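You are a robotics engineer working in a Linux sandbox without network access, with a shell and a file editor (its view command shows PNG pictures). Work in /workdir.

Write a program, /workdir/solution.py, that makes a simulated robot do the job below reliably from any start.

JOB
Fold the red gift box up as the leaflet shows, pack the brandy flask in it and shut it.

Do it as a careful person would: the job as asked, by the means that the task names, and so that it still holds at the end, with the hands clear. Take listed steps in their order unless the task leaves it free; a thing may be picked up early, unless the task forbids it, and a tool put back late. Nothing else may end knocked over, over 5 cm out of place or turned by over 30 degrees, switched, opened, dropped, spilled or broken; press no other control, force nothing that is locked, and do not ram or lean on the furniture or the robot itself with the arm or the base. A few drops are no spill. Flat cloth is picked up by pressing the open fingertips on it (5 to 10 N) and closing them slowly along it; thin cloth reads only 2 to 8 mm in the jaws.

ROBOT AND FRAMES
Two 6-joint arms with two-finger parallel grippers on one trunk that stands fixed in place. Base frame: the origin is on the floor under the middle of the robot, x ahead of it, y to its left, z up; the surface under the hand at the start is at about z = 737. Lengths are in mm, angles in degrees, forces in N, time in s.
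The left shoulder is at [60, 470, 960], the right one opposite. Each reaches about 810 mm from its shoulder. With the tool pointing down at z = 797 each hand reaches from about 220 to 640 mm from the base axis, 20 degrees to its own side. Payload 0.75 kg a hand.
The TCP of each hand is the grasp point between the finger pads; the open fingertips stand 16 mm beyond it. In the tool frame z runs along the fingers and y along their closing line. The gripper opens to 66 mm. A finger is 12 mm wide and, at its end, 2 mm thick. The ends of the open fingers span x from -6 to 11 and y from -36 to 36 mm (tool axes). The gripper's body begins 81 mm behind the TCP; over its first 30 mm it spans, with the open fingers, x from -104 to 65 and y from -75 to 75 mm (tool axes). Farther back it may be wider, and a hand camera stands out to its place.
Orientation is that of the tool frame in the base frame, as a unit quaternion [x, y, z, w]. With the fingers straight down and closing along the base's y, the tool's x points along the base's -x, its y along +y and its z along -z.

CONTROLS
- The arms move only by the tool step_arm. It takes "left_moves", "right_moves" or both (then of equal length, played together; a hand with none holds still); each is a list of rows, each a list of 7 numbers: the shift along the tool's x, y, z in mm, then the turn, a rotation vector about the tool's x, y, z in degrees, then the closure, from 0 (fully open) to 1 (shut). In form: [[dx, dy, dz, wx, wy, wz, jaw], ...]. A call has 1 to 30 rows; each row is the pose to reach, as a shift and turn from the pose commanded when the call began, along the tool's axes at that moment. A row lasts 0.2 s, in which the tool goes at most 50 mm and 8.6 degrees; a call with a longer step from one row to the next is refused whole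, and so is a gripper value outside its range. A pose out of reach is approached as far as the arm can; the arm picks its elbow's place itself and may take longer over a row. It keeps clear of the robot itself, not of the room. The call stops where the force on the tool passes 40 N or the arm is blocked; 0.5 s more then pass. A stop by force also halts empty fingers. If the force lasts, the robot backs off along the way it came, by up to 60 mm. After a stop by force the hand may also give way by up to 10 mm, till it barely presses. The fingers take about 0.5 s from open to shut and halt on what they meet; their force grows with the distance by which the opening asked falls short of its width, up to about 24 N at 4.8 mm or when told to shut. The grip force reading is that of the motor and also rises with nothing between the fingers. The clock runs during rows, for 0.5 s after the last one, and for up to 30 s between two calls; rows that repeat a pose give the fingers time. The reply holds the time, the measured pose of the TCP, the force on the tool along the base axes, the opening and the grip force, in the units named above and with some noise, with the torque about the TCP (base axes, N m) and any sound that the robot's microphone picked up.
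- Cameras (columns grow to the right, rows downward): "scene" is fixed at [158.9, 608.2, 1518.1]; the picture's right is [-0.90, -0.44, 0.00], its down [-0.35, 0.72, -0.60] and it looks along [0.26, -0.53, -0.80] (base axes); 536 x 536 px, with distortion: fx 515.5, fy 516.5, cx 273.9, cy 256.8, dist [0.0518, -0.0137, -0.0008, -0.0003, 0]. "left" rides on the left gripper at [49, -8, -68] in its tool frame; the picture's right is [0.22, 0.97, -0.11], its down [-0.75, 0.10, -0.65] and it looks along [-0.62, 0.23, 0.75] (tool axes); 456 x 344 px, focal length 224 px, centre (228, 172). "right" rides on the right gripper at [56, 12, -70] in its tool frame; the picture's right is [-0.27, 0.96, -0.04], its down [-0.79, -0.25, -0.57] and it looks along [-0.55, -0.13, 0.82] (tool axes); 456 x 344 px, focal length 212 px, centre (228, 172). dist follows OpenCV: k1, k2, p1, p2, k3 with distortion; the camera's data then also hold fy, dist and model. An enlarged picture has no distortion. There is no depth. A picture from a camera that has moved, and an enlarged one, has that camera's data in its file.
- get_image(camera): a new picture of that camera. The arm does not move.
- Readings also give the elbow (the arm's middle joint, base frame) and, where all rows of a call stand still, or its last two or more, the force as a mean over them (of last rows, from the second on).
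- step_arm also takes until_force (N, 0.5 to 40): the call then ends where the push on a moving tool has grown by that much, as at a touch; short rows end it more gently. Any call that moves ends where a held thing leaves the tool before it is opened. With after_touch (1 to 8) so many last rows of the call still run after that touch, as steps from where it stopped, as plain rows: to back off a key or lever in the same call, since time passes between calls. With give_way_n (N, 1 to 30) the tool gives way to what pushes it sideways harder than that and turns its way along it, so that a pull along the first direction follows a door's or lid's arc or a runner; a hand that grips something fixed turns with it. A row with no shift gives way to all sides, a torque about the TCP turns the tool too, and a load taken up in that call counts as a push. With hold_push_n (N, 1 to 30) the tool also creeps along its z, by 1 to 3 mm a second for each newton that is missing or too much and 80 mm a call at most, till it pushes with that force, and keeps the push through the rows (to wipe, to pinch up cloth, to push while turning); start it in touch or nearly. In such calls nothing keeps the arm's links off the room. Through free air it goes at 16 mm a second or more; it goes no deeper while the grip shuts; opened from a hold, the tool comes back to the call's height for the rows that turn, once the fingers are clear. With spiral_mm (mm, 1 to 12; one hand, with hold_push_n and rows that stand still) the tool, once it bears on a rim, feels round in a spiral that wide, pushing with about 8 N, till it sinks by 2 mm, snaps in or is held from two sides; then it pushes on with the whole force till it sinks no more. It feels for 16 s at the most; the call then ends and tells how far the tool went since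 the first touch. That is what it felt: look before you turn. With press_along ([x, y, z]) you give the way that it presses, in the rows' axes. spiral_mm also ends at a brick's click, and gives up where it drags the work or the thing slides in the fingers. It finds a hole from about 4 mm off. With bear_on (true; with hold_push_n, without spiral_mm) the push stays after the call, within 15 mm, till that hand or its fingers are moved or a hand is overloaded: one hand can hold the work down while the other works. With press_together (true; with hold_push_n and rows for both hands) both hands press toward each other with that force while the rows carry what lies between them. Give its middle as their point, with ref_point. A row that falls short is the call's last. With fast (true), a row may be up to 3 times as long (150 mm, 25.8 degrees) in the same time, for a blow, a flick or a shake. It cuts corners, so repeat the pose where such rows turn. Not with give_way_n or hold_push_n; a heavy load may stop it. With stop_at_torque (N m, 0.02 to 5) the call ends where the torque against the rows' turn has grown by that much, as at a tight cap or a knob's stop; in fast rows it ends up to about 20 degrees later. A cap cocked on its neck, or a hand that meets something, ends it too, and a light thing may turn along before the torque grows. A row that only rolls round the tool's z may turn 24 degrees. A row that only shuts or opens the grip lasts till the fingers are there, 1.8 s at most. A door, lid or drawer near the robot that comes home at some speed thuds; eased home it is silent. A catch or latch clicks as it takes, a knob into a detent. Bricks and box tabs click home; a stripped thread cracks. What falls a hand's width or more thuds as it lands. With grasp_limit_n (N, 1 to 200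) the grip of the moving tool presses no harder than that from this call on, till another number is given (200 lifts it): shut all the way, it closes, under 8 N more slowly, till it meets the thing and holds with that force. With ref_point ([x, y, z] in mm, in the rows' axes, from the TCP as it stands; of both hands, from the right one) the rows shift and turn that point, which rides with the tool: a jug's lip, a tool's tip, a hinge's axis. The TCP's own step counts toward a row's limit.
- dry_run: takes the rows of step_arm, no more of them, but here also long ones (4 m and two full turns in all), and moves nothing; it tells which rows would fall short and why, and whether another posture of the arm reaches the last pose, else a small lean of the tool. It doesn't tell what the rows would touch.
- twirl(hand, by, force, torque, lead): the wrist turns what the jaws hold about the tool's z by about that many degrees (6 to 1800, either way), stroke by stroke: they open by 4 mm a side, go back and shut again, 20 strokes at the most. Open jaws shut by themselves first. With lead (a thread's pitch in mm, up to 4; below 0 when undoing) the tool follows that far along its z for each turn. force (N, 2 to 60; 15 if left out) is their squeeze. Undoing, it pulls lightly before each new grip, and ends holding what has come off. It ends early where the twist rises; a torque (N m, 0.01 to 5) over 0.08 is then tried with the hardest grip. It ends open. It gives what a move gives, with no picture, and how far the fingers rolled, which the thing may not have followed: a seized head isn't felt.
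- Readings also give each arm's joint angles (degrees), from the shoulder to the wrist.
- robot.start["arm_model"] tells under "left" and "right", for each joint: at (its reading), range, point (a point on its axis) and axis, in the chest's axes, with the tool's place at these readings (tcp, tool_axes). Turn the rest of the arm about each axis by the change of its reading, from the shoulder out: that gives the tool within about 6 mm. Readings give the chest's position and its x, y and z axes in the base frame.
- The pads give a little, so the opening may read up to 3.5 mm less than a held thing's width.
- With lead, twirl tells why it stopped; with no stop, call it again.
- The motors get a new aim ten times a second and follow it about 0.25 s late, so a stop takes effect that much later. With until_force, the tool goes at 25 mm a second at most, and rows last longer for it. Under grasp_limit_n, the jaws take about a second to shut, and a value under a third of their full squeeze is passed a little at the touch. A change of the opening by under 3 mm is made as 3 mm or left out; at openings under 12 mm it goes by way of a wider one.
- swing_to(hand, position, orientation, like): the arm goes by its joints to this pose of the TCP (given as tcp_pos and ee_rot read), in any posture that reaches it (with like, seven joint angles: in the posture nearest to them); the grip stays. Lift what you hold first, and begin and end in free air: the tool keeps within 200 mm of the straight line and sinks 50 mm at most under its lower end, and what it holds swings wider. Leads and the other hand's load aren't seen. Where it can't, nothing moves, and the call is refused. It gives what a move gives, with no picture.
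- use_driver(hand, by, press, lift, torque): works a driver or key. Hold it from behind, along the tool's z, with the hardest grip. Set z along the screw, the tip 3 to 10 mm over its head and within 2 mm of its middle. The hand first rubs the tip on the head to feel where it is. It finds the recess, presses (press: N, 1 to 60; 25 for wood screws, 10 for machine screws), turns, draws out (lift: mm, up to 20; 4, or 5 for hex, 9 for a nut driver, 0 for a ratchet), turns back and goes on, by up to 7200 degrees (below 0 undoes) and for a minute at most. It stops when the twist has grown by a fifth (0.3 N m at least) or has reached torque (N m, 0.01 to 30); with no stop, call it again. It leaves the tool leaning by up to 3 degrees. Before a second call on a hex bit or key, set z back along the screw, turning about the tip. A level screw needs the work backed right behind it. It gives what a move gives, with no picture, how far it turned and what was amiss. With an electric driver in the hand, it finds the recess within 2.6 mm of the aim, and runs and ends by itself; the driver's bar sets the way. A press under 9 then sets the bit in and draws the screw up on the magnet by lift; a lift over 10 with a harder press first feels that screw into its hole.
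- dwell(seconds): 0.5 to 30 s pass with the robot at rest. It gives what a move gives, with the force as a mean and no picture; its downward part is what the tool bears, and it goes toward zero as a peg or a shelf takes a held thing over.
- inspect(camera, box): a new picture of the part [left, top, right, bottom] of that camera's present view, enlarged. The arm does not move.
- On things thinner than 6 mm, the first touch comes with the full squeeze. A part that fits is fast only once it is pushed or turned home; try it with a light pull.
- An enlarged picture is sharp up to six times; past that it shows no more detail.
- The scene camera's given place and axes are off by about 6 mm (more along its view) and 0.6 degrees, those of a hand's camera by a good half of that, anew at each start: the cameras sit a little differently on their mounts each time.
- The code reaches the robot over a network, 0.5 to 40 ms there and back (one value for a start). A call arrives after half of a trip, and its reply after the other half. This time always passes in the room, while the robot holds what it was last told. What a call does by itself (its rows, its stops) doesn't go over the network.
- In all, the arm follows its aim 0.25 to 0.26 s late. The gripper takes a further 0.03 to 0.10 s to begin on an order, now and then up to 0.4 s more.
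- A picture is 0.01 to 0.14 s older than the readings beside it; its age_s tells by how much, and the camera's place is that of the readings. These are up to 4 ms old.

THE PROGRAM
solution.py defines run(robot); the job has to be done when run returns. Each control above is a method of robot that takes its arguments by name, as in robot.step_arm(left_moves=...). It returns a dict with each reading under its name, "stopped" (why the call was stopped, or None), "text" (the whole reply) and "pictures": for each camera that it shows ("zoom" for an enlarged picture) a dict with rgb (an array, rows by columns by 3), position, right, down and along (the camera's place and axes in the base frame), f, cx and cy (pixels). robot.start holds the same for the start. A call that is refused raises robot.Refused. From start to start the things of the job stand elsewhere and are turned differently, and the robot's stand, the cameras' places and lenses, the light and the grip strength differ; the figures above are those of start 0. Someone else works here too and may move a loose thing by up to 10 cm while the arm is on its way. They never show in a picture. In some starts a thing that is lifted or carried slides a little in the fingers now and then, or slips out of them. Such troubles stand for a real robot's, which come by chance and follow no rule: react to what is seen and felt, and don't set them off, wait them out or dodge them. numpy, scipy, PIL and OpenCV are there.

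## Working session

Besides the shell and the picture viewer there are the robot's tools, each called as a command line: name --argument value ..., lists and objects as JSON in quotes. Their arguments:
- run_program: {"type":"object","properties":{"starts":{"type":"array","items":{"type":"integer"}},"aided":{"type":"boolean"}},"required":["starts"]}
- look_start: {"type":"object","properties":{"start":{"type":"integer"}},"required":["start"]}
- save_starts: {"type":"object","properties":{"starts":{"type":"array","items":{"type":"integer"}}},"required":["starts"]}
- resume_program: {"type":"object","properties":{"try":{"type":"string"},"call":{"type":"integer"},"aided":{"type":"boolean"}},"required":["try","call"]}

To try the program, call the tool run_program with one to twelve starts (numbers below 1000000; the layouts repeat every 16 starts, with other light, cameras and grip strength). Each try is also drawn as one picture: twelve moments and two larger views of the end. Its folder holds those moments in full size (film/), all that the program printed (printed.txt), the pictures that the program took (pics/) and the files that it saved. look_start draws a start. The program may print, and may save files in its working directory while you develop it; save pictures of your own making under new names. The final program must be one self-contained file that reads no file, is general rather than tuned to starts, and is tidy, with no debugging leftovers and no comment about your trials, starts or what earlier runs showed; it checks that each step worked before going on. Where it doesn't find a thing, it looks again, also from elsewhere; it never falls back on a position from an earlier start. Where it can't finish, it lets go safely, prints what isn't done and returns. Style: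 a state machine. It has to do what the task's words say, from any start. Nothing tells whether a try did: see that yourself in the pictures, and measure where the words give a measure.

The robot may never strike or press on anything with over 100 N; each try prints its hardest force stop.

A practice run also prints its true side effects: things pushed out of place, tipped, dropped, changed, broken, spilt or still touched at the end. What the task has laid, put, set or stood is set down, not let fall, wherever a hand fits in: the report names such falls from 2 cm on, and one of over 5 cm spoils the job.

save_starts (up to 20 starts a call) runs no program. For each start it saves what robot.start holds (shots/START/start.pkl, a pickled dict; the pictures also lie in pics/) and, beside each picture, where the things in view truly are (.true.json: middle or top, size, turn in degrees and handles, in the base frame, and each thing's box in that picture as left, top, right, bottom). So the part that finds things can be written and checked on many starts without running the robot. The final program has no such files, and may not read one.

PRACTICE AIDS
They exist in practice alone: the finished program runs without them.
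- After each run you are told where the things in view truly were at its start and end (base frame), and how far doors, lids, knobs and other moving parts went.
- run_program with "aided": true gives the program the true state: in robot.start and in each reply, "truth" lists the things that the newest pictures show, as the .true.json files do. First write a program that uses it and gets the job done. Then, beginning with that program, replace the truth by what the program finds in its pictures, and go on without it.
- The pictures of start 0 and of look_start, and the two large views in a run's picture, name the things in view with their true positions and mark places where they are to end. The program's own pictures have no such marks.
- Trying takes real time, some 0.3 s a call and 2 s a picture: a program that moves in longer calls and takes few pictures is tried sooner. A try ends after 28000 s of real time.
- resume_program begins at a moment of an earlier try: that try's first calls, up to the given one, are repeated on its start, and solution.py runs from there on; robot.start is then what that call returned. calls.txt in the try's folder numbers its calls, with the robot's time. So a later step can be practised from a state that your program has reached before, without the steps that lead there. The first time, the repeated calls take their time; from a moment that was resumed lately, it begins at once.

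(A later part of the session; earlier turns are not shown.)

```bash
cd /workdir && cat src/f_fold.py
```

```text
# ---------------------------------------------------------------- folding

GRIP_X = 25.          # where along the side flaps the hands take the blank
STEEP = 18.           # the tilt at which a fingertip meets a flat flap's edge at its very bottom
SET_TIME = 6.         # how long a crease is held so that it keeps its fold


def lower_finger(axes, gap):
    """From the lower fingertip to the point between the fingertips."""
    return axes[:, 1] * np.sign(axes[2, 1]) * gap / 2


def raised(way, height):
    return way._replace(tip=way.tip + UP * height)


def backed(way, distance):
    return way._replace(tip=way.tip - way.axes[:, 2] * distance)


def between(first, second, like):
    """The point, axes and gap that put the two fingertips at these places, with axes near the given ones."""
    across = (second - first) / norm(second - first) * np.sign((second - first) @ like[:, 1])
    flat = np.cross(across, like[:, 2])
    flat /= norm(flat)
    return (first + second) / 2, np.column_stack([flat, across, np.cross(flat, across)]), min(norm(second - first), OPEN)


def from_side(tilt):
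    """The tool pointing in from its own side, with one finger over the other."""
    return tool(-90, tilt, 90)


class Folder(Looker):
    """The hands' work on the card, told for the left hand and mirrored for the right one."""

    def go(self, hand, ways, step=10):
        self.rig.go(hand, [self.box.way(hand, *way) for way in ways], step)

    def go_both(self, ways, step=10):
        self.rig.move(step, **{hand: [self.box.way(hand, *way) for way in ways] for hand in HANDS})

    def ready(self, hand, axes, gap, point=(0, 230, 130)):
        self.rig.travel(**{hand: self.box.way(hand, point, axes, gap)})

    def withdraw(self, hand, *shifts, gap=None):
        """Stop pushing, then back away by each shift in turn."""
        aim = self.rig.aim(hand)
        tips = self.rig.now(hand).tip + np.cumsum([(0, 0, 0), *shifts], 0) @ self.box.side_axes(hand).T
        self.rig.go(hand, [Way(tip, aim.axes, aim.gap if gap is None else gap) for tip in tips], 15)

    def lower_tip(self, hand):
        now = self.rig.now(hand)
        return self.box.local(hand, now.tip - lower_finger(now.axes, now.gap))

    def pinch(self, hand, *gaps):
        self.rig.grip(hand, *gaps, 0, 0)
        if not .7 < self.rig.gap(hand) < 9:
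            raise Trouble(f'the card is not flat between the fingers of the {hand} hand')

    def press_down(self, hand, spot):
        """Pin the flat blank with both fingertips, braced against the other hand."""
        self.rig.travel(**{hand: backed(raised(spot, 50), 70)})
        self.rig.go(hand, [raised(spot, 11)], 15)
        self.rig.go(hand, [spot._replace(push=self.box.side_axes(hand) @ push) for push in ((0, 0, 0), (0, 0, -15), (0, -4, -15))], 4)

    def spatula(self, reach, height, tilt=55, inward=0., upward=0.):
        """The open hand with its lower fingertip `reach` beyond the crease of the flat inner wall."""
        l, _, h = self.box.halves
        axes = from_side(tilt)
        return [GRIP_X, l + h + 4 + reach, height] + lower_finger(axes, OPEN), axes, OPEN, (0, -inward, upward)

    def flap_grip(self, angle, gap=0., lift=0.):
        """The hand on the inner wall of a side flap that is bent up by the angle."""
        l, _, h = self.box.halves
        axes = from_side(90 - angle)
        point = [GRIP_X, l + (h + 4) * cos(angle / 5) + 16 * cos(angle),
                 CARD / 2 + (h + 4) * sin(angle / 5) + 16 * sin(angle) + lift]
        return point + lower_finger(axes, max(gap - CARD, 0)), axes, gap

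    def rolled_grip(self, roll, height):
        l, _, h = self.box.halves
        return (GRIP_X, l + h + 20, height), ry(roll) @ from_side(90), 0

    def scoop(self, hand):
        """Bend a flat side flap up by its edge until it keeps enough of a set for the lower finger to slide under it."""
        l, _, edge = self.box.halves

        def arc(angle, along, across=0., radius=edge):
            return self.spatula(radius * cos(angle), 2 + radius * sin(angle), 50,
                                along * cos(angle) + across * sin(angle), across * cos(angle) - along * sin(angle))

        touch = [self.spatula(edge + beyond, 2, tilt, inward, -down) for beyond, tilt, inward, down in (
            (6, STEEP, 0, 0), (6, STEEP, 0, 2), (1, STEEP, 2, 2), (0, STEEP, 3, 5), (0, STEEP, 6, 5), (-1, 50, 6, 5))]
        for bend in (34, 42, 50, 50, None):
            self.go(hand, [self.spatula(edge + 10, 10, STEEP)], 12)
            self.go(hand, touch, 3)
            if self.lower_tip(hand)[1] < l + 2 * edge - 2:
                return
            if bend:
                self.go(hand, [arc(a, 7, min(2, a / 8)) for a in np.linspace(0, bend, 9)] + [arc(bend, 7, 2)] * 8, 4)
                self.go(hand, [arc(bend, 0), arc(bend, 0, 0, edge + 10)], 6)
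        raise Trouble(f'the {hand} hand did not get under the side flap')

    def pinch_flap(self, hand):
        edge = self.box.size[2]
        point, axes, gap, _ = self.spatula(edge + 10, 100)
        self.ready(hand, axes, gap, point)
        if self.box.flap_lift(hand) < 8:
            self.scoop(hand)
        else:
            self.go(hand, [self.spatula(edge + 12, 10)], 12)
            self.go(hand, [self.spatula(edge + 8, 2, upward=-1)], 3)
        self.go(hand, [self.spatula(30, 3), self.spatula(18, 6, 52), self.flap_grip(42, OPEN)], 4)
        self.go(hand, [self.flap_grip(42, gap) for gap in (50, 35, 20, 8, 0)])
        self.pinch(hand)

    def flap_release(self):
        edge = self.box.size[2]
        return ([self.flap_grip(42, gap) for gap in (12, 25, 40, 55, OPEN)]
                + [self.spatula(25, 5, 48), self.spatula(edge + 15, 5, 48), self.spatula(edge + 25, 80, 48)])

    def slide_blank(self, hand, places):
        self.rig.go(hand, [place.way(hand, *self.flap_grip(42, lift=6)) for place in places], 12)
        self.box = places[-1]
        self.go(hand, [self.flap_grip(42)] + self.flap_release())

    def roll_blank(self):
        """With a side flap in each hand, roll the blank so that the table folds its long walls."""
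        def roll(*stages):
            self.go_both([self.rolled_grip(*stage) for stage in stages], 12)

        self.go_both([self.flap_grip(42 * (1 - t), lift=100 * t) for t in np.linspace(.1, 1, 10)], 12)
        roll((0, 100), (-20, 100), (-45, 100), (-60, 88), (-70, 82), (-80, 76))
        self.rig.wait(SET_TIME)
        roll((-75, 110), (-45, 110), (0, 100), (30, 118), (60, 118), (90, 118), (120, 118), (150, 100), (180, 92))
        self.rig.wait(SET_TIME + 2)

    def lay_blank(self, place):
        """Roll the blank back from wherever it is, lay it at the place and let it go."""
        axes = self.rig.now('left').axes @ from_side(90).T
        roll = wrap(atan2(axes[0, 2], axes[0, 0]) - 50) + 50
        stages = [stage for stage in ((150, 100), (120, 118), (60, 118)) if stage[0] < roll] + [(0, 100)]
        self.go_both([self.rolled_grip(*stage) for stage in stages], 12)
        self.box = place
        self.go_both([self.flap_grip(42 * (1 - t), lift=100 * t) for t in np.linspace(1, 0, 11)], 12)
        self.go_both(self.flap_release())

    def wall_grip(self, angle, gap=0., lift=0., press=0.):
        """The hand astride the front wall, which stands at the angle."""
        l, w, h = self.box.halves
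        lean = ry(angle - 90)
        return [-w, l - 54, CARD / 2 + lift] + lean @ [0, 0, h - 30], lean @ tool(-90, 30, 180), gap, (0, 0, -press)

    def take_front_wall(self, hand):
        angle = np.clip(self.box.angles['front'], 85, 90)
        point, axes, _, _ = self.wall_grip(angle)
        point = point + [-.5 * self.box.size[2] * sin(angle - self.box.angles['front']), 0, 0]
        self.ready(hand, axes, OPEN, point + [0, 130, 130])
        self.go(hand, [(point + [0, 30, 70], axes, OPEN), (point + [-8, 0, 35], axes, OPEN), (point, axes, OPEN)], 15)
        self.pinch(hand, 55, 45, 35, 25, 15)
        self.go(hand, [self.wall_grip(angle)], 5)

    def leave_front_wall(self, hand, gap):
        self.withdraw(hand)
        self.rig.grip(hand, 12, 20, gap, gap)
        self.withdraw(hand, (0, gap / 2, 50), (-25, 100, 70))

    def wipe_ear(self, hand, end):
        """Fold the front (end -1) or back (end 1) ear far in, so that it springs back to a right angle."""
        l, w, _ = self.box.halves
        axes = tool(-97 if end < 0 else -73, 50, 90)

        def at(angle, push=0., out=0., up=0.):
            point = [end * (w - 32 * sin(angle) + 7 * cos(angle)), l - 3.1 + 32 * cos(angle) + 3 * sin(angle) + out, 16 + up]
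            return point, axes, 0, (-end * push * cos(angle), -push * sin(angle), 0)

        self.ready(hand, axes, 0)
        self.go(hand, [at(-22, 0, 50, 40), at(-22)], 15)
        self.go(hand, [at(a, 1.2) for a in np.linspace(-10, 145 if end < 0 else 160, 17)], 6)
        self.rig.wait(SET_TIME)
        self.go(hand, [at(a) for a in range(150, 59, -15)] + [at(60, 0, 70, 70)], 8)

    def on_lid(self, lid, point):
        """A point given as (behind the lid, Y, from the lid's hinge), with the lid at that angle."""
        _, w, h = self.box.halves
        return [w, 0, h + CARD / 2] + ry(-lid) @ point

    def on_tuck(self, lid, tuck, point):
        return self.on_lid(lid, [0, 0, self.box.size[1] - 2.7] + ry(-tuck) @ point)

    def tuck_grip(self, lid, tuck, gap=0., push=0., out=0.):
        axes = ry(-lid - tuck) @ tool(-90, 65, 0)
        point = self.on_tuck(lid, tuck, [0, self.box.halves[0] - 34, 22])
        return point - out * axes[:, 2], axes, gap, ry(-lid) @ [push, 0, 0]

    def fold_tuck(self, hand):
        """Take the tuck by its corner, bend the lid back out of the flask's way and roll the tuck over."""
        start = self.box.angles['lid'], self.box.angles['tuck']
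        point, axes, gap, _ = self.tuck_grip(*start, 45, out=100)
        self.ready(hand, axes, gap, point)
        self.go(hand, [self.tuck_grip(*start, gap)])
        self.pinch(hand, 30, 15)
        self.go(hand, [self.tuck_grip(*angles, push=3.5) for angles in np.linspace(start, (-60, 72), 7)[1:]]
                + [self.tuck_grip(-60, a, push=4) for a in (90, 107, 124)], 6)
        self.rig.wait(SET_TIME)
        self.go(hand, [self.tuck_grip(-60, 100, push=2), self.tuck_grip(-50, 80, push=1), self.tuck_grip(-35, 72)], 6)
        self.rig.grip(hand, 12, 16, 16)
        self.go(hand, [self.tuck_grip(-35, 72, 16, out=100)])

    def twist_wing(self, hand):
        """Pinch a wing and turn it round its crease, which puts no load on the lid's hinge."""
        l, lid = self.box.halves[0], self.box.angles['lid']

        def at(angle, gap=0., out=0.):
            axes = ry(-lid) @ rz(angle) @ tool(-90, 56, 180)
            return self.on_lid(lid, [0, l - 10.8, 52] + rz(angle) @ [0, 19, 0]) - out * axes[:, 2], axes, gap

        start = self.box.angles[hand + ' wing']
        point, axes, gap = at(0, 40, 100)
        self.ready(hand, axes, gap, point)
        self.go(hand, [at(start, 40, 60), at(start, 40)])
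        self.pinch(hand, 30, 15)
        self.go(hand, [at(a) for a in np.linspace(start, 104, 14)])
        self.rig.wait(SET_TIME)
        self.go(hand, [at(a) for a in (90, 75, 58)])
        self.rig.grip(hand, 12, 16, 16)
        self.go(hand, [at(58, 16, 60), at(30, 16, 60), at(0, 16, 60)])

    def wing_guides(self, lid, out=0., inward=0.):
        """Both hands on the wings.  The left hand's spare finger is behind the lid, the right one's on the tuck."""
        l, w, h = self.box.halves
        behind, above = ry(-lid) @ tool(-120, 70, 0), ry(-lid) @ tool(-90, 56, 90) @ ry(.3 * lid)
        fork = self.on_lid(lid, [-9, l - 20 + out, 1.4 * w - lid / 8])
        prong = self.on_lid(lid, [7 - .6 * h, l - 31, 2 * w - 21 + lid / 20]) - 1.3 * out * above[:, 2]
        return {'left': self.box.way('left', fork, behind, 28, ry(-lid) @ [0, -inward, 0]),
                'right': self.box.way('right', prong, above, 50, ry(-lid) @ [0, -inward, -inward])}

    def tip_lid(self, step, *stages):
        self.rig.move(step, **{hand: [self.wing_guides(*stage)[hand] for stage in stages] for hand in HANDS})
        self.rig.settle(*HANDS)

    def guide_wings(self):
        """Press both wings in and tip the lid forward until they are between the side walls; the box may slide meanwhile."""
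        start = min(self.box.angles['lid'], 20)
        self.rig.travel(**self.wing_guides(start, 85))
        self.tip_lid(10, (start, 35))
        self.glance()
        self.tip_lid(3, (start, 20), (start + 2, 10, .8), (start + 6, 0, 1.6))
        for lid in (-5, 20, 38, 54):
            if lid > start + 10:
                self.glance({'lid': max(lid - 22, start), 'left wing': 100, 'right wing': 100})
                self.tip_lid(3, *((a, 0, 1.6) for a in np.linspace(max(lid - 22, start), lid, 4)[1:]))
        self.glance({'lid': 54})

    def set_lid(self):
        """With one fingertip on the left wall, bend the lid on until it stays far enough forward to keep the wings in."""
        l, w, h = self.box.halves

        def planted(lid):
            lower = np.r_[self.on_lid(62, [-21, l - 8, 1.4 * w - 7])[:2], h + 6]
            upper = self.on_lid(lid, [3, l - 25, 1.4 * w - 7])
            return self.box.way('left', *between(lower, upper, ry(-60) @ tool(-120, 70, 0)), (0, 0, -7))

        self.rig.move(3, left=[planted(64), planted(70), planted(77)],
                      right=[self.wing_guides(56, out)['right'] for out in (10, 24, 45)])
        self.withdraw('right', (0, 40, 30))
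        self.rig.settle('left')
        self.rig.wait(SET_TIME)
        self.withdraw('left', (10, 8, 20), (5, 70, 50))

    def back_up(self, hand):
        """Stand the closed fingers behind the middle of the back wall, so that the box cannot slide away."""
        l, w, _ = self.box.halves
        axes = tool(-115, 49, 90)
        spot = np.array([w + 1, 30, 2])
        self.ready(hand, axes, 0, spot + [28, l + 50, 70])
        self.go(hand, [(spot + [18, 10, 14], axes, 0)], 15)
        self.rig.settle(hand)
        self.go(hand, [(spot + [8, 0, 5], axes, 0), (spot + [0, 0, 3], axes, 0), (spot, axes, 0, (0, 0, -9))], 3)

    def lid_fork(self, front, rear, push=(0, 0, 0), y=40, lean=32):
        """The hand over the lid, given by its two fingertips."""
        across = rear - front
        axes = ry(-atan2(across[2], across[0])) @ tool(-90, lean, 180)
        return (front + rear) / 2 + [0, y, 0] - 6 * axes[:, 0], axes, norm(across), push

    def shut_lid(self, hand):
        """Slide the fork over the fold between lid and tuck, and carry it down until the tuck is behind the front wall."""
        length, radius = self.box.size[1] - 2.7, self.box.size[2] - 19

        def astride(lid, along=0., down=0., out=0., depth=radius):
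            tips = (self.on_tuck(lid, 116, [1.5, 0, depth]), self.on_lid(lid, [2.5, 0, length - radius]))
            return self.lid_fork(*(tips + ry(-lid) @ [out / 10, 0, out]), ry(-lid) @ [-down, 0, -along], -25)

        def pressing(lid, push):
            rear = self.on_lid(lid, [2.5, 0, length - radius])
            return self.lid_fork(rear + [-50, 0, 4], rear, (0, 0, -push), -25)

        start = self.box.angles['lid']
        self.ready(hand, tool(-90, 22, 180), 30, (-40, 120, 170))
        self.go(hand, [astride(start, out=60)], 15)
        self.rig.settle(hand)
        self.go(hand, [astride(start, out=24), astride(start, 3, out=16), astride(start, 4.5)], 3)
        for lid in (58, 64, 70, 76):
            self.rig.settle(hand)
            self.go(hand, [astride(lid - 5, 4, 2.2), astride(lid, 4, 2.2)], 5)
        self.go(hand, [astride(76, 0, 2.2), astride(78, 0, 2.2, depth=6)], 2)
        self.go(hand, [pressing(80, 3)], 3)
        self.go(hand, [pressing(90, 5), pressing(90, 9)], 3)
        self.rig.wait(SET_TIME)
        self.withdraw(hand, (-5, 10, 40), (0, 120, 60))

    def fork(self, inner, outer, push=(0, 0), x=-10):
        """The hand over a side wall, given by its two fingertips as (beyond the wall, height)."""
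        l = self.box.halves[0]
        inner, outer = np.array(inner, float), np.array(outer, float)
        across, middle = outer - inner, (outer + inner) / 2
        tilt = atan2(-across[1], across[0])
        axes = ry(-20 + .45 * tilt) @ tool(-90, tilt, 90)
        return (x, l + middle[0], middle[1]), axes, norm(across), (0, *push)

    def raise_side(self, hand):
        """Stand the side flap up, then fold it like a knee so that the crease at the wall's top keeps a deep set."""
        l, _, h = self.box.halves

        def at(y, z, push=(0, 0), gap=OPEN):
            axes = tool(-90 + min(10, z / 3), 55, 90)
            return [-18, l + y, z] + lower_finger(axes, gap), axes, gap, (0, *push)

        def arc(angle):
            return at(32 * cos(angle) + 1.5 * sin(angle), 2 + 32 * sin(angle), (-3 * sin(angle), 3 * cos(angle)))

        def edge(y, z, push):
            return at(y * h - 17, z * h - 2, push, 40)

        point, axes, gap, _ = at(2 * h + 20, 90)
        self.ready(hand, axes, gap, point)
        self.go(hand, [at(2 * h + 14, 10)], 15)
        self.go(hand, [at(2 * h + 10, 2, (0, -1)), at(h + 20, 2), at(34, 2, (-1, 0))]
                + [arc(a) for a in (15, 30, 45, 60)], 5)
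        self.go(hand, [at(18, h + 5, (-2, 0)), at(0, h + 28, (-2, 0)), at(-30, h + 22, (-2, -1)), at(-h, h + 14, (-1, -2)),
                       edge(-1.04, 1.3, (-1, -2)), edge(-.45, 1.38, (0, -2.5)), edge(0, 1.33, (.5, -3)),
                       edge(.33, 1, (1, -4)), edge(.27, .78, (1.5, -5))], 5)
        self.rig.wait(SET_TIME)
        self.go(hand, [edge(.2, 1.3, (0, 0)), at(0, 2 * h), at(h + 45, 2 * h - 10), at(h + 45, 10), at(h + 20, 3), at(34, 3)], 8)
        self.go(hand, [arc(a) for a in (15, 30, 45, 60)] + [at(10, h - 12, (-2.5, .5)), at(3, h - 10, (-2.5, 0))], 5)

    def roll_side(self, hand):
        """Roll the inner wall over the ears, the outer finger keeping the outer wall upright."""
        h = self.box.size[2]
        self.go(hand, [self.fork((-49, h + 30), (3, h - 10), (-2.5, 0)), self.fork((-35, h + 12), (3, h - 10), (-2, 0))], 5)
        self.go(hand, [self.fork((-33, h + 2), (5, h - 14), (0, -2)), self.fork((-33, h - 15), (5, h - 25), (1, -3)),
                       self.fork((-30, h - 32), (5, h - 34), (1, -3))], 5)

    def straddle_side(self, hand):
        """Come down over a side wall that is rolled but not latched."""
        h = self.box.size[2]
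        point, axes, gap, _ = self.fork((-30, h + 70), (5, h + 68))
        self.ready(hand, axes, gap, np.add(point, (-25, 30, 0)))
        self.go(hand, [self.fork((-34, h + 12), (9, h + 10))], 15)
        self.go(hand, [self.fork((-30, h - 32), (5, h - 34), (1, -3))], 5)

    def latch_side(self, hand):
        """Knead the double wall until its tab drops into the slot."""
        h = self.box.size[2]

        def clamp(sway=0., press=0.):
            return self.fork((sway - 3.01, h - 34), (sway - 3, h - 34), (0, -press))

        self.rig.grip(hand, 30, 24, 18, *[12] * 10, 0, 0, 0)
        self.go(hand, [clamp(0, 3)], 3)
        for _ in range(4):
            self.rig.grip(hand, 12, 12, 16, 16, 20, 20, 26, 26, 0, 0, 0, 0)
            self.go(hand, [clamp(sway, 20) for sway in (8, -8, 8, -8, 0)] + [clamp()], 5)
            if 'click' in self.rig.heard:
                break
        self.rig.grip(hand, 12, 12, 16, 16, 20, 20, 30, 30)
        self.withdraw(hand, (-15, 0, 50), (-10, 30, 30))

    def press_home(self, hand):
        l, _, h = self.box.halves
        axes = ry(-8) @ tool(-90, 3, 0)
        self.ready(hand, axes, 40, (-20, l + 70, h + 90))
        self.go(hand, [((-8, l - 6, h + 15), axes, 40)], 15)
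        self.rig.settle(hand)
        self.go(hand, [((-8, l - 6, h + 5), axes, 40), ((-8, l - 6, h + 5), axes, 40, (0, 0, -21))], 4)
        self.withdraw(hand, (0, 0, 25), (-10, 70, 60))
```

```bash
cd /workdir && cat src/c_motion.py src/e_look.py
```

```text
# ---------------------------------------------------------------- moving

def blend(start, goal, t):
    """The waypoint a share t of the way from one to another."""
    return Way(start.tip + (goal.tip - start.tip) * t, start.axes @ turn(turn_between(start.axes, goal.axes) * t),
               start.gap + (goal.gap - start.gap) * t, start.push + (goal.push - start.push) * t)


class Arm:
    """One arm: the errors of its joint readings and the state of its soft servos."""

    def __init__(self, hand):
        self.hand = hand
        self.offsets = np.zeros(6)
        self.shift = np.zeros(3)
        self.target = None
        self.commanded = None
        self.heading = np.zeros(6)
        self.trim = np.zeros(6)
        self.push = np.zeros(3)
        self.gap = OPEN
        self.loaded = False
        self.adrift = False

    def pose(self, q):
        """Where the fingertips truly are at these joint readings."""
        tcp, axes = forward(self.hand, q + self.offsets)
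        return tcp + axes @ TCP_TO_TIP + self.shift, axes

    def solve(self, tip, axes):
        q = inverse(self.hand, tip - axes @ TCP_TO_TIP - self.shift, axes)
        if q is None or (q - self.offsets < JOINT_MIN).any() or (q - self.offsets > JOINT_MAX).any():
            raise Trouble(f'the {self.hand} hand cannot reach {np.round(tip)}')
        return q - self.offsets

    def ease(self, *ways):
        """How far a run of poses keeps from the arm's limits and the robot's frame; below zero it is to be avoided."""
        margins, joints = [], []
        for way in ways:
            q = inverse(self.hand, way.tip - way.axes @ TCP_TO_TIP - self.shift, way.axes)
            if q is None:
                return -100.
            stretch = norm(way.tip - way.axes[:, 2] * (WRIST_TO_TCP + TCP_TO_TIP[2]) - shoulder(self.hand))
            joints.append(q - self.offsets)
            margins += [*(joints[-1] - JOINT_MIN - 5), *(JOINT_MAX - joints[-1] - 3), (540 - stretch) / 3,
                        beam_distance(hand_points(*way[:3])) - 12]
        return min(margins) if np.abs(np.diff(joints, axis=0)).max(initial=0) < 150 else -100.

    def lead(self, previous, q, push):
        """The command that brings the joints to q and pushes, despite sag and friction."""
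        self.heading = np.clip(self.heading + (q - previous) / .12, -1, 1)
        load = np.degrees(jacobian(self.hand, q + self.offsets).T @ push / 1000 / SERVO_STIFFNESS)
        return q - sag(self.hand, q) + SERVO_FRICTION * self.heading + self.trim + load


class Rig:
    """Moves both arms along waypoints."""

    def __init__(self, robot):
        self.robot = robot
        self.reading = robot.start
        self.arms = {hand: Arm(hand) for hand in HANDS}
        self.heard = ''

    def call(self, name, **arguments):
        try:
            reply = getattr(self.robot, name)(**arguments)
        except self.robot.Refused as refusal:
            raise Trouble(f'{name} was refused: {refusal}') from refusal
        self.reading = {**self.reading, **reply}
        self.heard += reply.get('text', '')
        return reply

    def joints(self, hand):
        return read_joints(hand, self.reading)

    def gap(self, hand):
        return self.reading[hand + '_finger_gap']

    def now(self, hand):
        return Way(*self.arms[hand].pose(self.joints(hand)), self.gap(hand))

    def aim(self, hand):
        arm = self.arms[hand]
        return Way(*arm.pose(arm.target), arm.gap, arm.push)

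    def bulk(self, hand):
        """Clouds of points whose hulls enclose the arm; the last ten are the fingers."""
        joints = chain(hand, self.joints(hand) + self.arms[hand].offsets)[2][1:4, None] + 30 * BLOCK_GRID
        return [np.vstack(joints[:2]), np.vstack(joints[1:]), *hand_points(*self.now(hand)[:3]).reshape(-1, len(BLOCK_GRID), 3)]

    def wait(self, seconds):
        self.call('dwell', seconds=seconds)

    def swing(self, hand, q):
        """Go by the joints; afterwards the commanded pose is known exactly."""
        tcp, axes = forward(hand, q)
        self.call('swing_to', hand=hand, position=tcp.tolist(),
                  orientation=Rotation.from_matrix(axes).as_quat().tolist(),
                  like=np.insert(q * joint_signs(hand), 2, 0).tolist())
        arm = self.arms[hand]
        arm.commanded, arm.target, arm.push, arm.adrift = q, self.joints(hand), np.zeros(3), False

    def play(self, paths):
        """Run equally long lists of (joints, gap, push), one for each moving hand."""
        commands = {hand: [] for hand in paths}
        previous = {hand: self.joints(hand) for hand in paths}
        last = {hand: self.arms[hand].commanded for hand in paths}
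        for steps in zip(*paths.values()):
            goals, parts = {}, 1
            for hand, (q, gap, push) in zip(paths, steps):
                goals[hand] = self.arms[hand].lead(previous[hand], q, push), gap
                previous[hand] = q
                a, b = forward(hand, last[hand]), forward(hand, goals[hand][0])
                parts = max(parts, 1 + int(max(norm(a[0] - b[0]) / 45, norm(turn_between(a[1], b[1])) / 7.8)))
            for hand, (goal, gap) in goals.items():
                commands[hand] += [(q, gap) for q in np.linspace(last[hand], goal, parts + 1)[1:]]
                last[hand] = goal
        self.send(commands)
        for hand, path in paths.items():
            self.arms[hand].target, _, self.arms[hand].push = path[-1]

    def send(self, commands, **options):
        """Send lists of (joints, gap) in as many calls as it takes."""
        while any(commands.values()):
            done = self.step({hand: rows[:30] for hand, rows in commands.items()}, options)
            commands = {hand: rows[done:] for hand, rows in commands.items()}

    def step(self, commands, options):
        """Make one call and tell how many rows it got through."""
        moves = {}
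        for hand, rows in commands.items():
            start, start_axes = forward(hand, self.arms[hand].commanded)
            moves[hand + '_moves'] = []
            for q, gap in rows:
                tcp, axes = forward(hand, q)
                row = np.r_[(tcp - start) @ start_axes, turn_between(start_axes, axes), np.clip(1 - gap / OPEN, 0, 1)]
                moves[hand + '_moves'].append(row.tolist())
        reply = self.call('step_arm', **moves, **options)
        stop = reply['stopped'] or ('out of reach' if 'out of reach' in reply['text'] else '')
        done = int(re.search(r'row (\d+)', stop)[1]) if 'left the tool' in stop else len(rows)
        for hand, rows in commands.items():
            self.arms[hand].commanded, self.arms[hand].gap = rows[done - 1]
        if stop:
            self.recover(stop, any(self.arms[hand].loaded for hand in commands))
        return done

    def recover(self, stop, loaded):
        """A stop makes both arms' readings their commands; a flap sliding off the fingers is no reason for one."""
        wanted = {hand: arm.commanded for hand, arm in self.arms.items()}
        for hand, arm in self.arms.items():
            arm.commanded, arm.adrift = self.joints(hand), True
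        if 'left the tool' in stop and not loaded:
            self.send({hand: [(q, arm.gap) for q in np.linspace(arm.commanded, wanted[hand], 5)[1:]]
                       for hand, arm in self.arms.items()})
            return
        for arm in self.arms.values():
            arm.target, arm.push = arm.commanded, np.zeros(3)
        raise Trouble(f'a move ended early: {stop}')

    def move(self, step, **ways):
        """Go straight from waypoint to waypoint, at most `step` mm a row; the hands keep in time."""
        paths = {hand: [] for hand in ways}
        here = {hand: self.aim(hand) for hand in ways}
        for goals in zip(*ways.values()):
            goals = dict(zip(ways, goals))
            turns = {hand: turn_between(here[hand].axes, goals[hand].axes) for hand in ways}
            rows = 1 + int(max(max(norm(goal.tip - here[hand].tip) / step, norm(turns[hand]) / 6,
                                   norm(goal.push - here[hand].push) / 2) for hand, goal in goals.items()) - 1e-6)
            for hand, goal in goals.items():
                for t in np.arange(1, rows + 1) / rows:
                    way = blend(here[hand], goal, t)
                    paths[hand].append((self.arms[hand].solve(way.tip, way.axes), way.gap, way.push))
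            here = goals
        self.play(paths)

    def go(self, hand, ways, step=10):
        self.move(step, **{hand: ways})

    def grip(self, hand, *gaps, **options):
        """Work the fingers with the arm at rest."""
        self.send({hand: [(self.arms[hand].commanded, gap) for gap in gaps]}, **options)

    def travel(self, **goals):
        """Go through free air, evenly in the joints."""
        for hand in goals:
            if self.arms[hand].adrift:
                self.swing(hand, self.arms[hand].commanded)
        ends = {hand: self.arms[hand].solve(goal.tip, goal.axes) for hand, goal in goals.items()}
        rows = 2 + int(max(np.max(np.abs(q - self.arms[hand].target) / [4, 4, 4, 7, 7, 7]) for hand, q in ends.items()))
        for hand in goals:
            self.arms[hand].trim = np.zeros(6)
        self.play({hand: [(q, goals[hand].gap, np.zeros(3)) for q in np.linspace(self.arms[hand].target, end, rows)[1:]]
                   for hand, end in ends.items()})

    def settle(self, *hands):
        """Take out what is left between the targets and the readings."""
        arms = {hand: self.arms[hand] for hand in hands}
        for attempt in range(3):
            if all(norm(self.now(hand).tip - self.aim(hand).tip) < 1.2 for hand in hands):
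                break
            for hand, arm in arms.items():
                arm.trim = np.clip(arm.trim + .7 * (attempt > 0) * (arm.target - self.joints(hand)), -1.5, 1.5)
            self.play({hand: [(arm.target, arm.gap, arm.push)] for hand, arm in arms.items()})

# ---------------------------------------------------------------- looking

WHOLE_TABLE = np.array([425, 25, TABLE_Z]) + BLOCK_GRID * [275, 425, 0]
RESTING = {'left': np.array([25., -15, 105, 0, 90, 0]), 'right': np.array([15., -15, 105, 0, 90, 0])}
# heading, tilt, roll and distance of the camera's line of sight
TABLE_STATIONS = ((0, 15, 0, 400), (-90, 15, 0, 400))
BLANK_STATIONS = ((-90, 5, -40, 330), (-100, 30, 0, 240), (-80, 50, 0, 340), (-110, 50, 50, 320), (-60, 35, 60, 300),
                  (-90, 5, 90, 220), (-90, 30, 90, 380), (-90, 55, 100, 350), (-100, 50, 180, 320), (-70, 25, 160, 260))
BOX_STATIONS = (((-78, 42, 0, 380), (-60, 42, 0, 400), (-60, 55, 30, 480), (-78, 25, 0, 400)),
                ((-60, 42, 0, 420), (-78, 42, 0, 420), (-60, 55, 30, 480), (-78, 25, 0, 400)),
                ((-95, 50, 0, 400), (-60, 55, 30, 480), (-78, 25, 0, 400)))


class Looker:
    """Keeps what is believed about the things on the table up to date."""

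    def __init__(self, robot):
        self.rig = Rig(robot)
        self.eyes = {camera: Eye(camera, robot.start, self.rig.arms.get(camera)) for camera in (*HANDS, 'scene')}
        self.first_views = [self.view(camera, robot.start['pictures'][camera]) for camera in self.eyes]
        self.box = self.flask = self.leaflet = self.table = None
        self.loose = [crease for crease in CREASES if not crease.endswith('top')]

    def view(self, camera, picture):
        """A picture just taken, without the parts that the arms hide."""
        view = self.eyes[camera].view(picture, self.rig.joints(camera) if camera in HANDS else None)
        for hand in HANDS:
            view.hide(self.rig.bulk(hand)[-10 if hand == camera else 0:])
        return view

    def picture(self, camera, points=None):
        """A new view; given some points, it is enlarged on them."""
        box = None if points is None else self.eyes[camera].frame(self.rig.joints(camera) if camera in HANDS else None, points)
        if box is None:
            return self.view(camera, self.rig.call('get_image', camera=camera)['pictures'][camera])
        return self.view(camera, self.rig.call('inspect', camera=camera, box=box)['pictures']['zoom'])

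    def viewpoint(self, hand, target, heading, tilt, roll, distance):
        """A pose from which the hand's camera sees the target past the fingers, kept over the near part of the table."""
        side = SIDE[hand]
        spot = target * [1, side, 1] - distance * tool(heading, tilt, 0)[:, 2]
        spot = np.clip(spot, [260, -20, TABLE_Z + 200], [380, 420, TABLE_Z + 400]) * [1, side, 1]
        eye = self.eyes[hand]
        axes = tool(side * heading, tilt, side * roll)
        axes = Rotation.align_vectors([target - spot], [axes @ eye.sight])[0].as_matrix() @ axes
        return Way(spot + axes @ (TCP_TO_TIP - eye.mount[0]), axes, OPEN)

    def rest(self, *hands):
        self.rig.travel(**{hand: Way(*self.rig.arms[hand].pose(RESTING[hand]), OPEN) for hand in hands})

    def tour(self, hand):
        """Pictures of the blank and the table from many postures of one arm."""
        middle = self.box.origin + rz(self.box.yaw) @ [40, 0, 0]
        own_side = np.array([380., 230. * SIDE[hand], TABLE_Z])
        views = []
        for target, stations in ((own_side, TABLE_STATIONS), (middle, BLANK_STATIONS)):
            for station in stations:
                way = self.viewpoint(hand, target, *station)
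                if self.rig.arms[hand].ease(way) > 0:
                    self.rig.travel(**{hand: way})
                    self.rig.wait(.5)
                    views.append(self.picture(hand))
        self.rest(hand)
        return views

    def survey(self):
        """Find everything on the table, and the robot's own errors with it."""
        for hand in HANDS:
            self.rig.swing(hand, RESTING[hand])
        views = [self.picture('scene', WHOLE_TABLE)]
        self.box = find_blank(views + self.first_views) or find_blank(self.look_round())
        if self.box is None:
            raise Trouble('the flat box was not found')
        views += self.tour('left') + self.tour('right')
        self.box, misses = calibrate(views, self.eyes, self.box)
        for hand in HANDS:
            if sum(view.eye is self.eyes[hand] and np.sum(np.abs(miss) < 1) > 40 for view, miss in misses.items()) < 5:
                raise Trouble(f'the pictures of the {hand} hand do not agree')
        z = self.box.origin[2]
        self.flask, self.leaflet, self.table = find_flask(views, z), find_leaflet(views, z), find_table(views, self.box)

    def look_round(self):
        """Pictures of the whole table from both hands."""
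        views = []
        for hand in HANDS:
            for x, y in ((300, 250), (550, 250), (550, 0), (300, 0)):
                self.face(hand, np.array([x, y * SIDE[hand], TABLE_Z]), (-60, 30, 0, 400), (-90, 30, 0, 400))
                views.append(self.picture(hand))
            self.rest(hand)
        return views

    def face(self, hand, target, *stations):
        """Turn the hand's camera on the target from the first station that is within easy reach."""
        ways = [self.viewpoint(hand, target, *station) for station in stations]
        self.rig.travel(**{hand: max(ways, key=lambda way: min(self.rig.arms[hand].ease(way), 5))})
        self.rig.wait(.5)

    def measure(self, views, expected):
        """The box as the views show it, or None if it does not fit them."""
        box = measure_box(views, self.box.folded(expected), self.loose, expected)
        seen, missed = agreement(views, box)
        return box if seen > 40 + 2 * missed else None

    def glance(self, expected=(), cameras=(*HANDS, 'scene')):
        """Measure the box with the arms where they are; the creases named should now stand at about those angles."""
        points = self.box.folded(expected).rim().points
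        box = self.measure([self.picture(camera, points) for camera in cameras], dict(expected))
        self.box = box or self.box.folded(expected)
        return box is not None

    def look(self, hand, expected=()):
        """Turn a free hand's camera on the box and measure it; if it does not fit, search for it from other sides."""
        for stations in BOX_STATIONS:
            self.face(hand, self.box.origin + self.box.side_axes(hand) @ [20, 20, self.box.angles['back'] / 2], *stations)
            if self.glance(expected, (hand, 'scene')):
                return
            self.box = search_box([self.picture(hand), self.picture('scene', WHOLE_TABLE)], self.box)
            expected = {crease: self.box.angles[crease] for crease in (*self.loose, *dict(expected))}
        raise Trouble('the box was not recognised')

    def look_at_flask(self, hand):
        """Find the flask again from where the hand is, or else from all round."""
        z = self.box.origin[2]
        self.rig.wait(.5)
        views = [self.picture(hand)]
        self.flask = find_flask(views, z)
        if self.flask is not None:
            self.flask = find_flask(views, z, self.flask)
```

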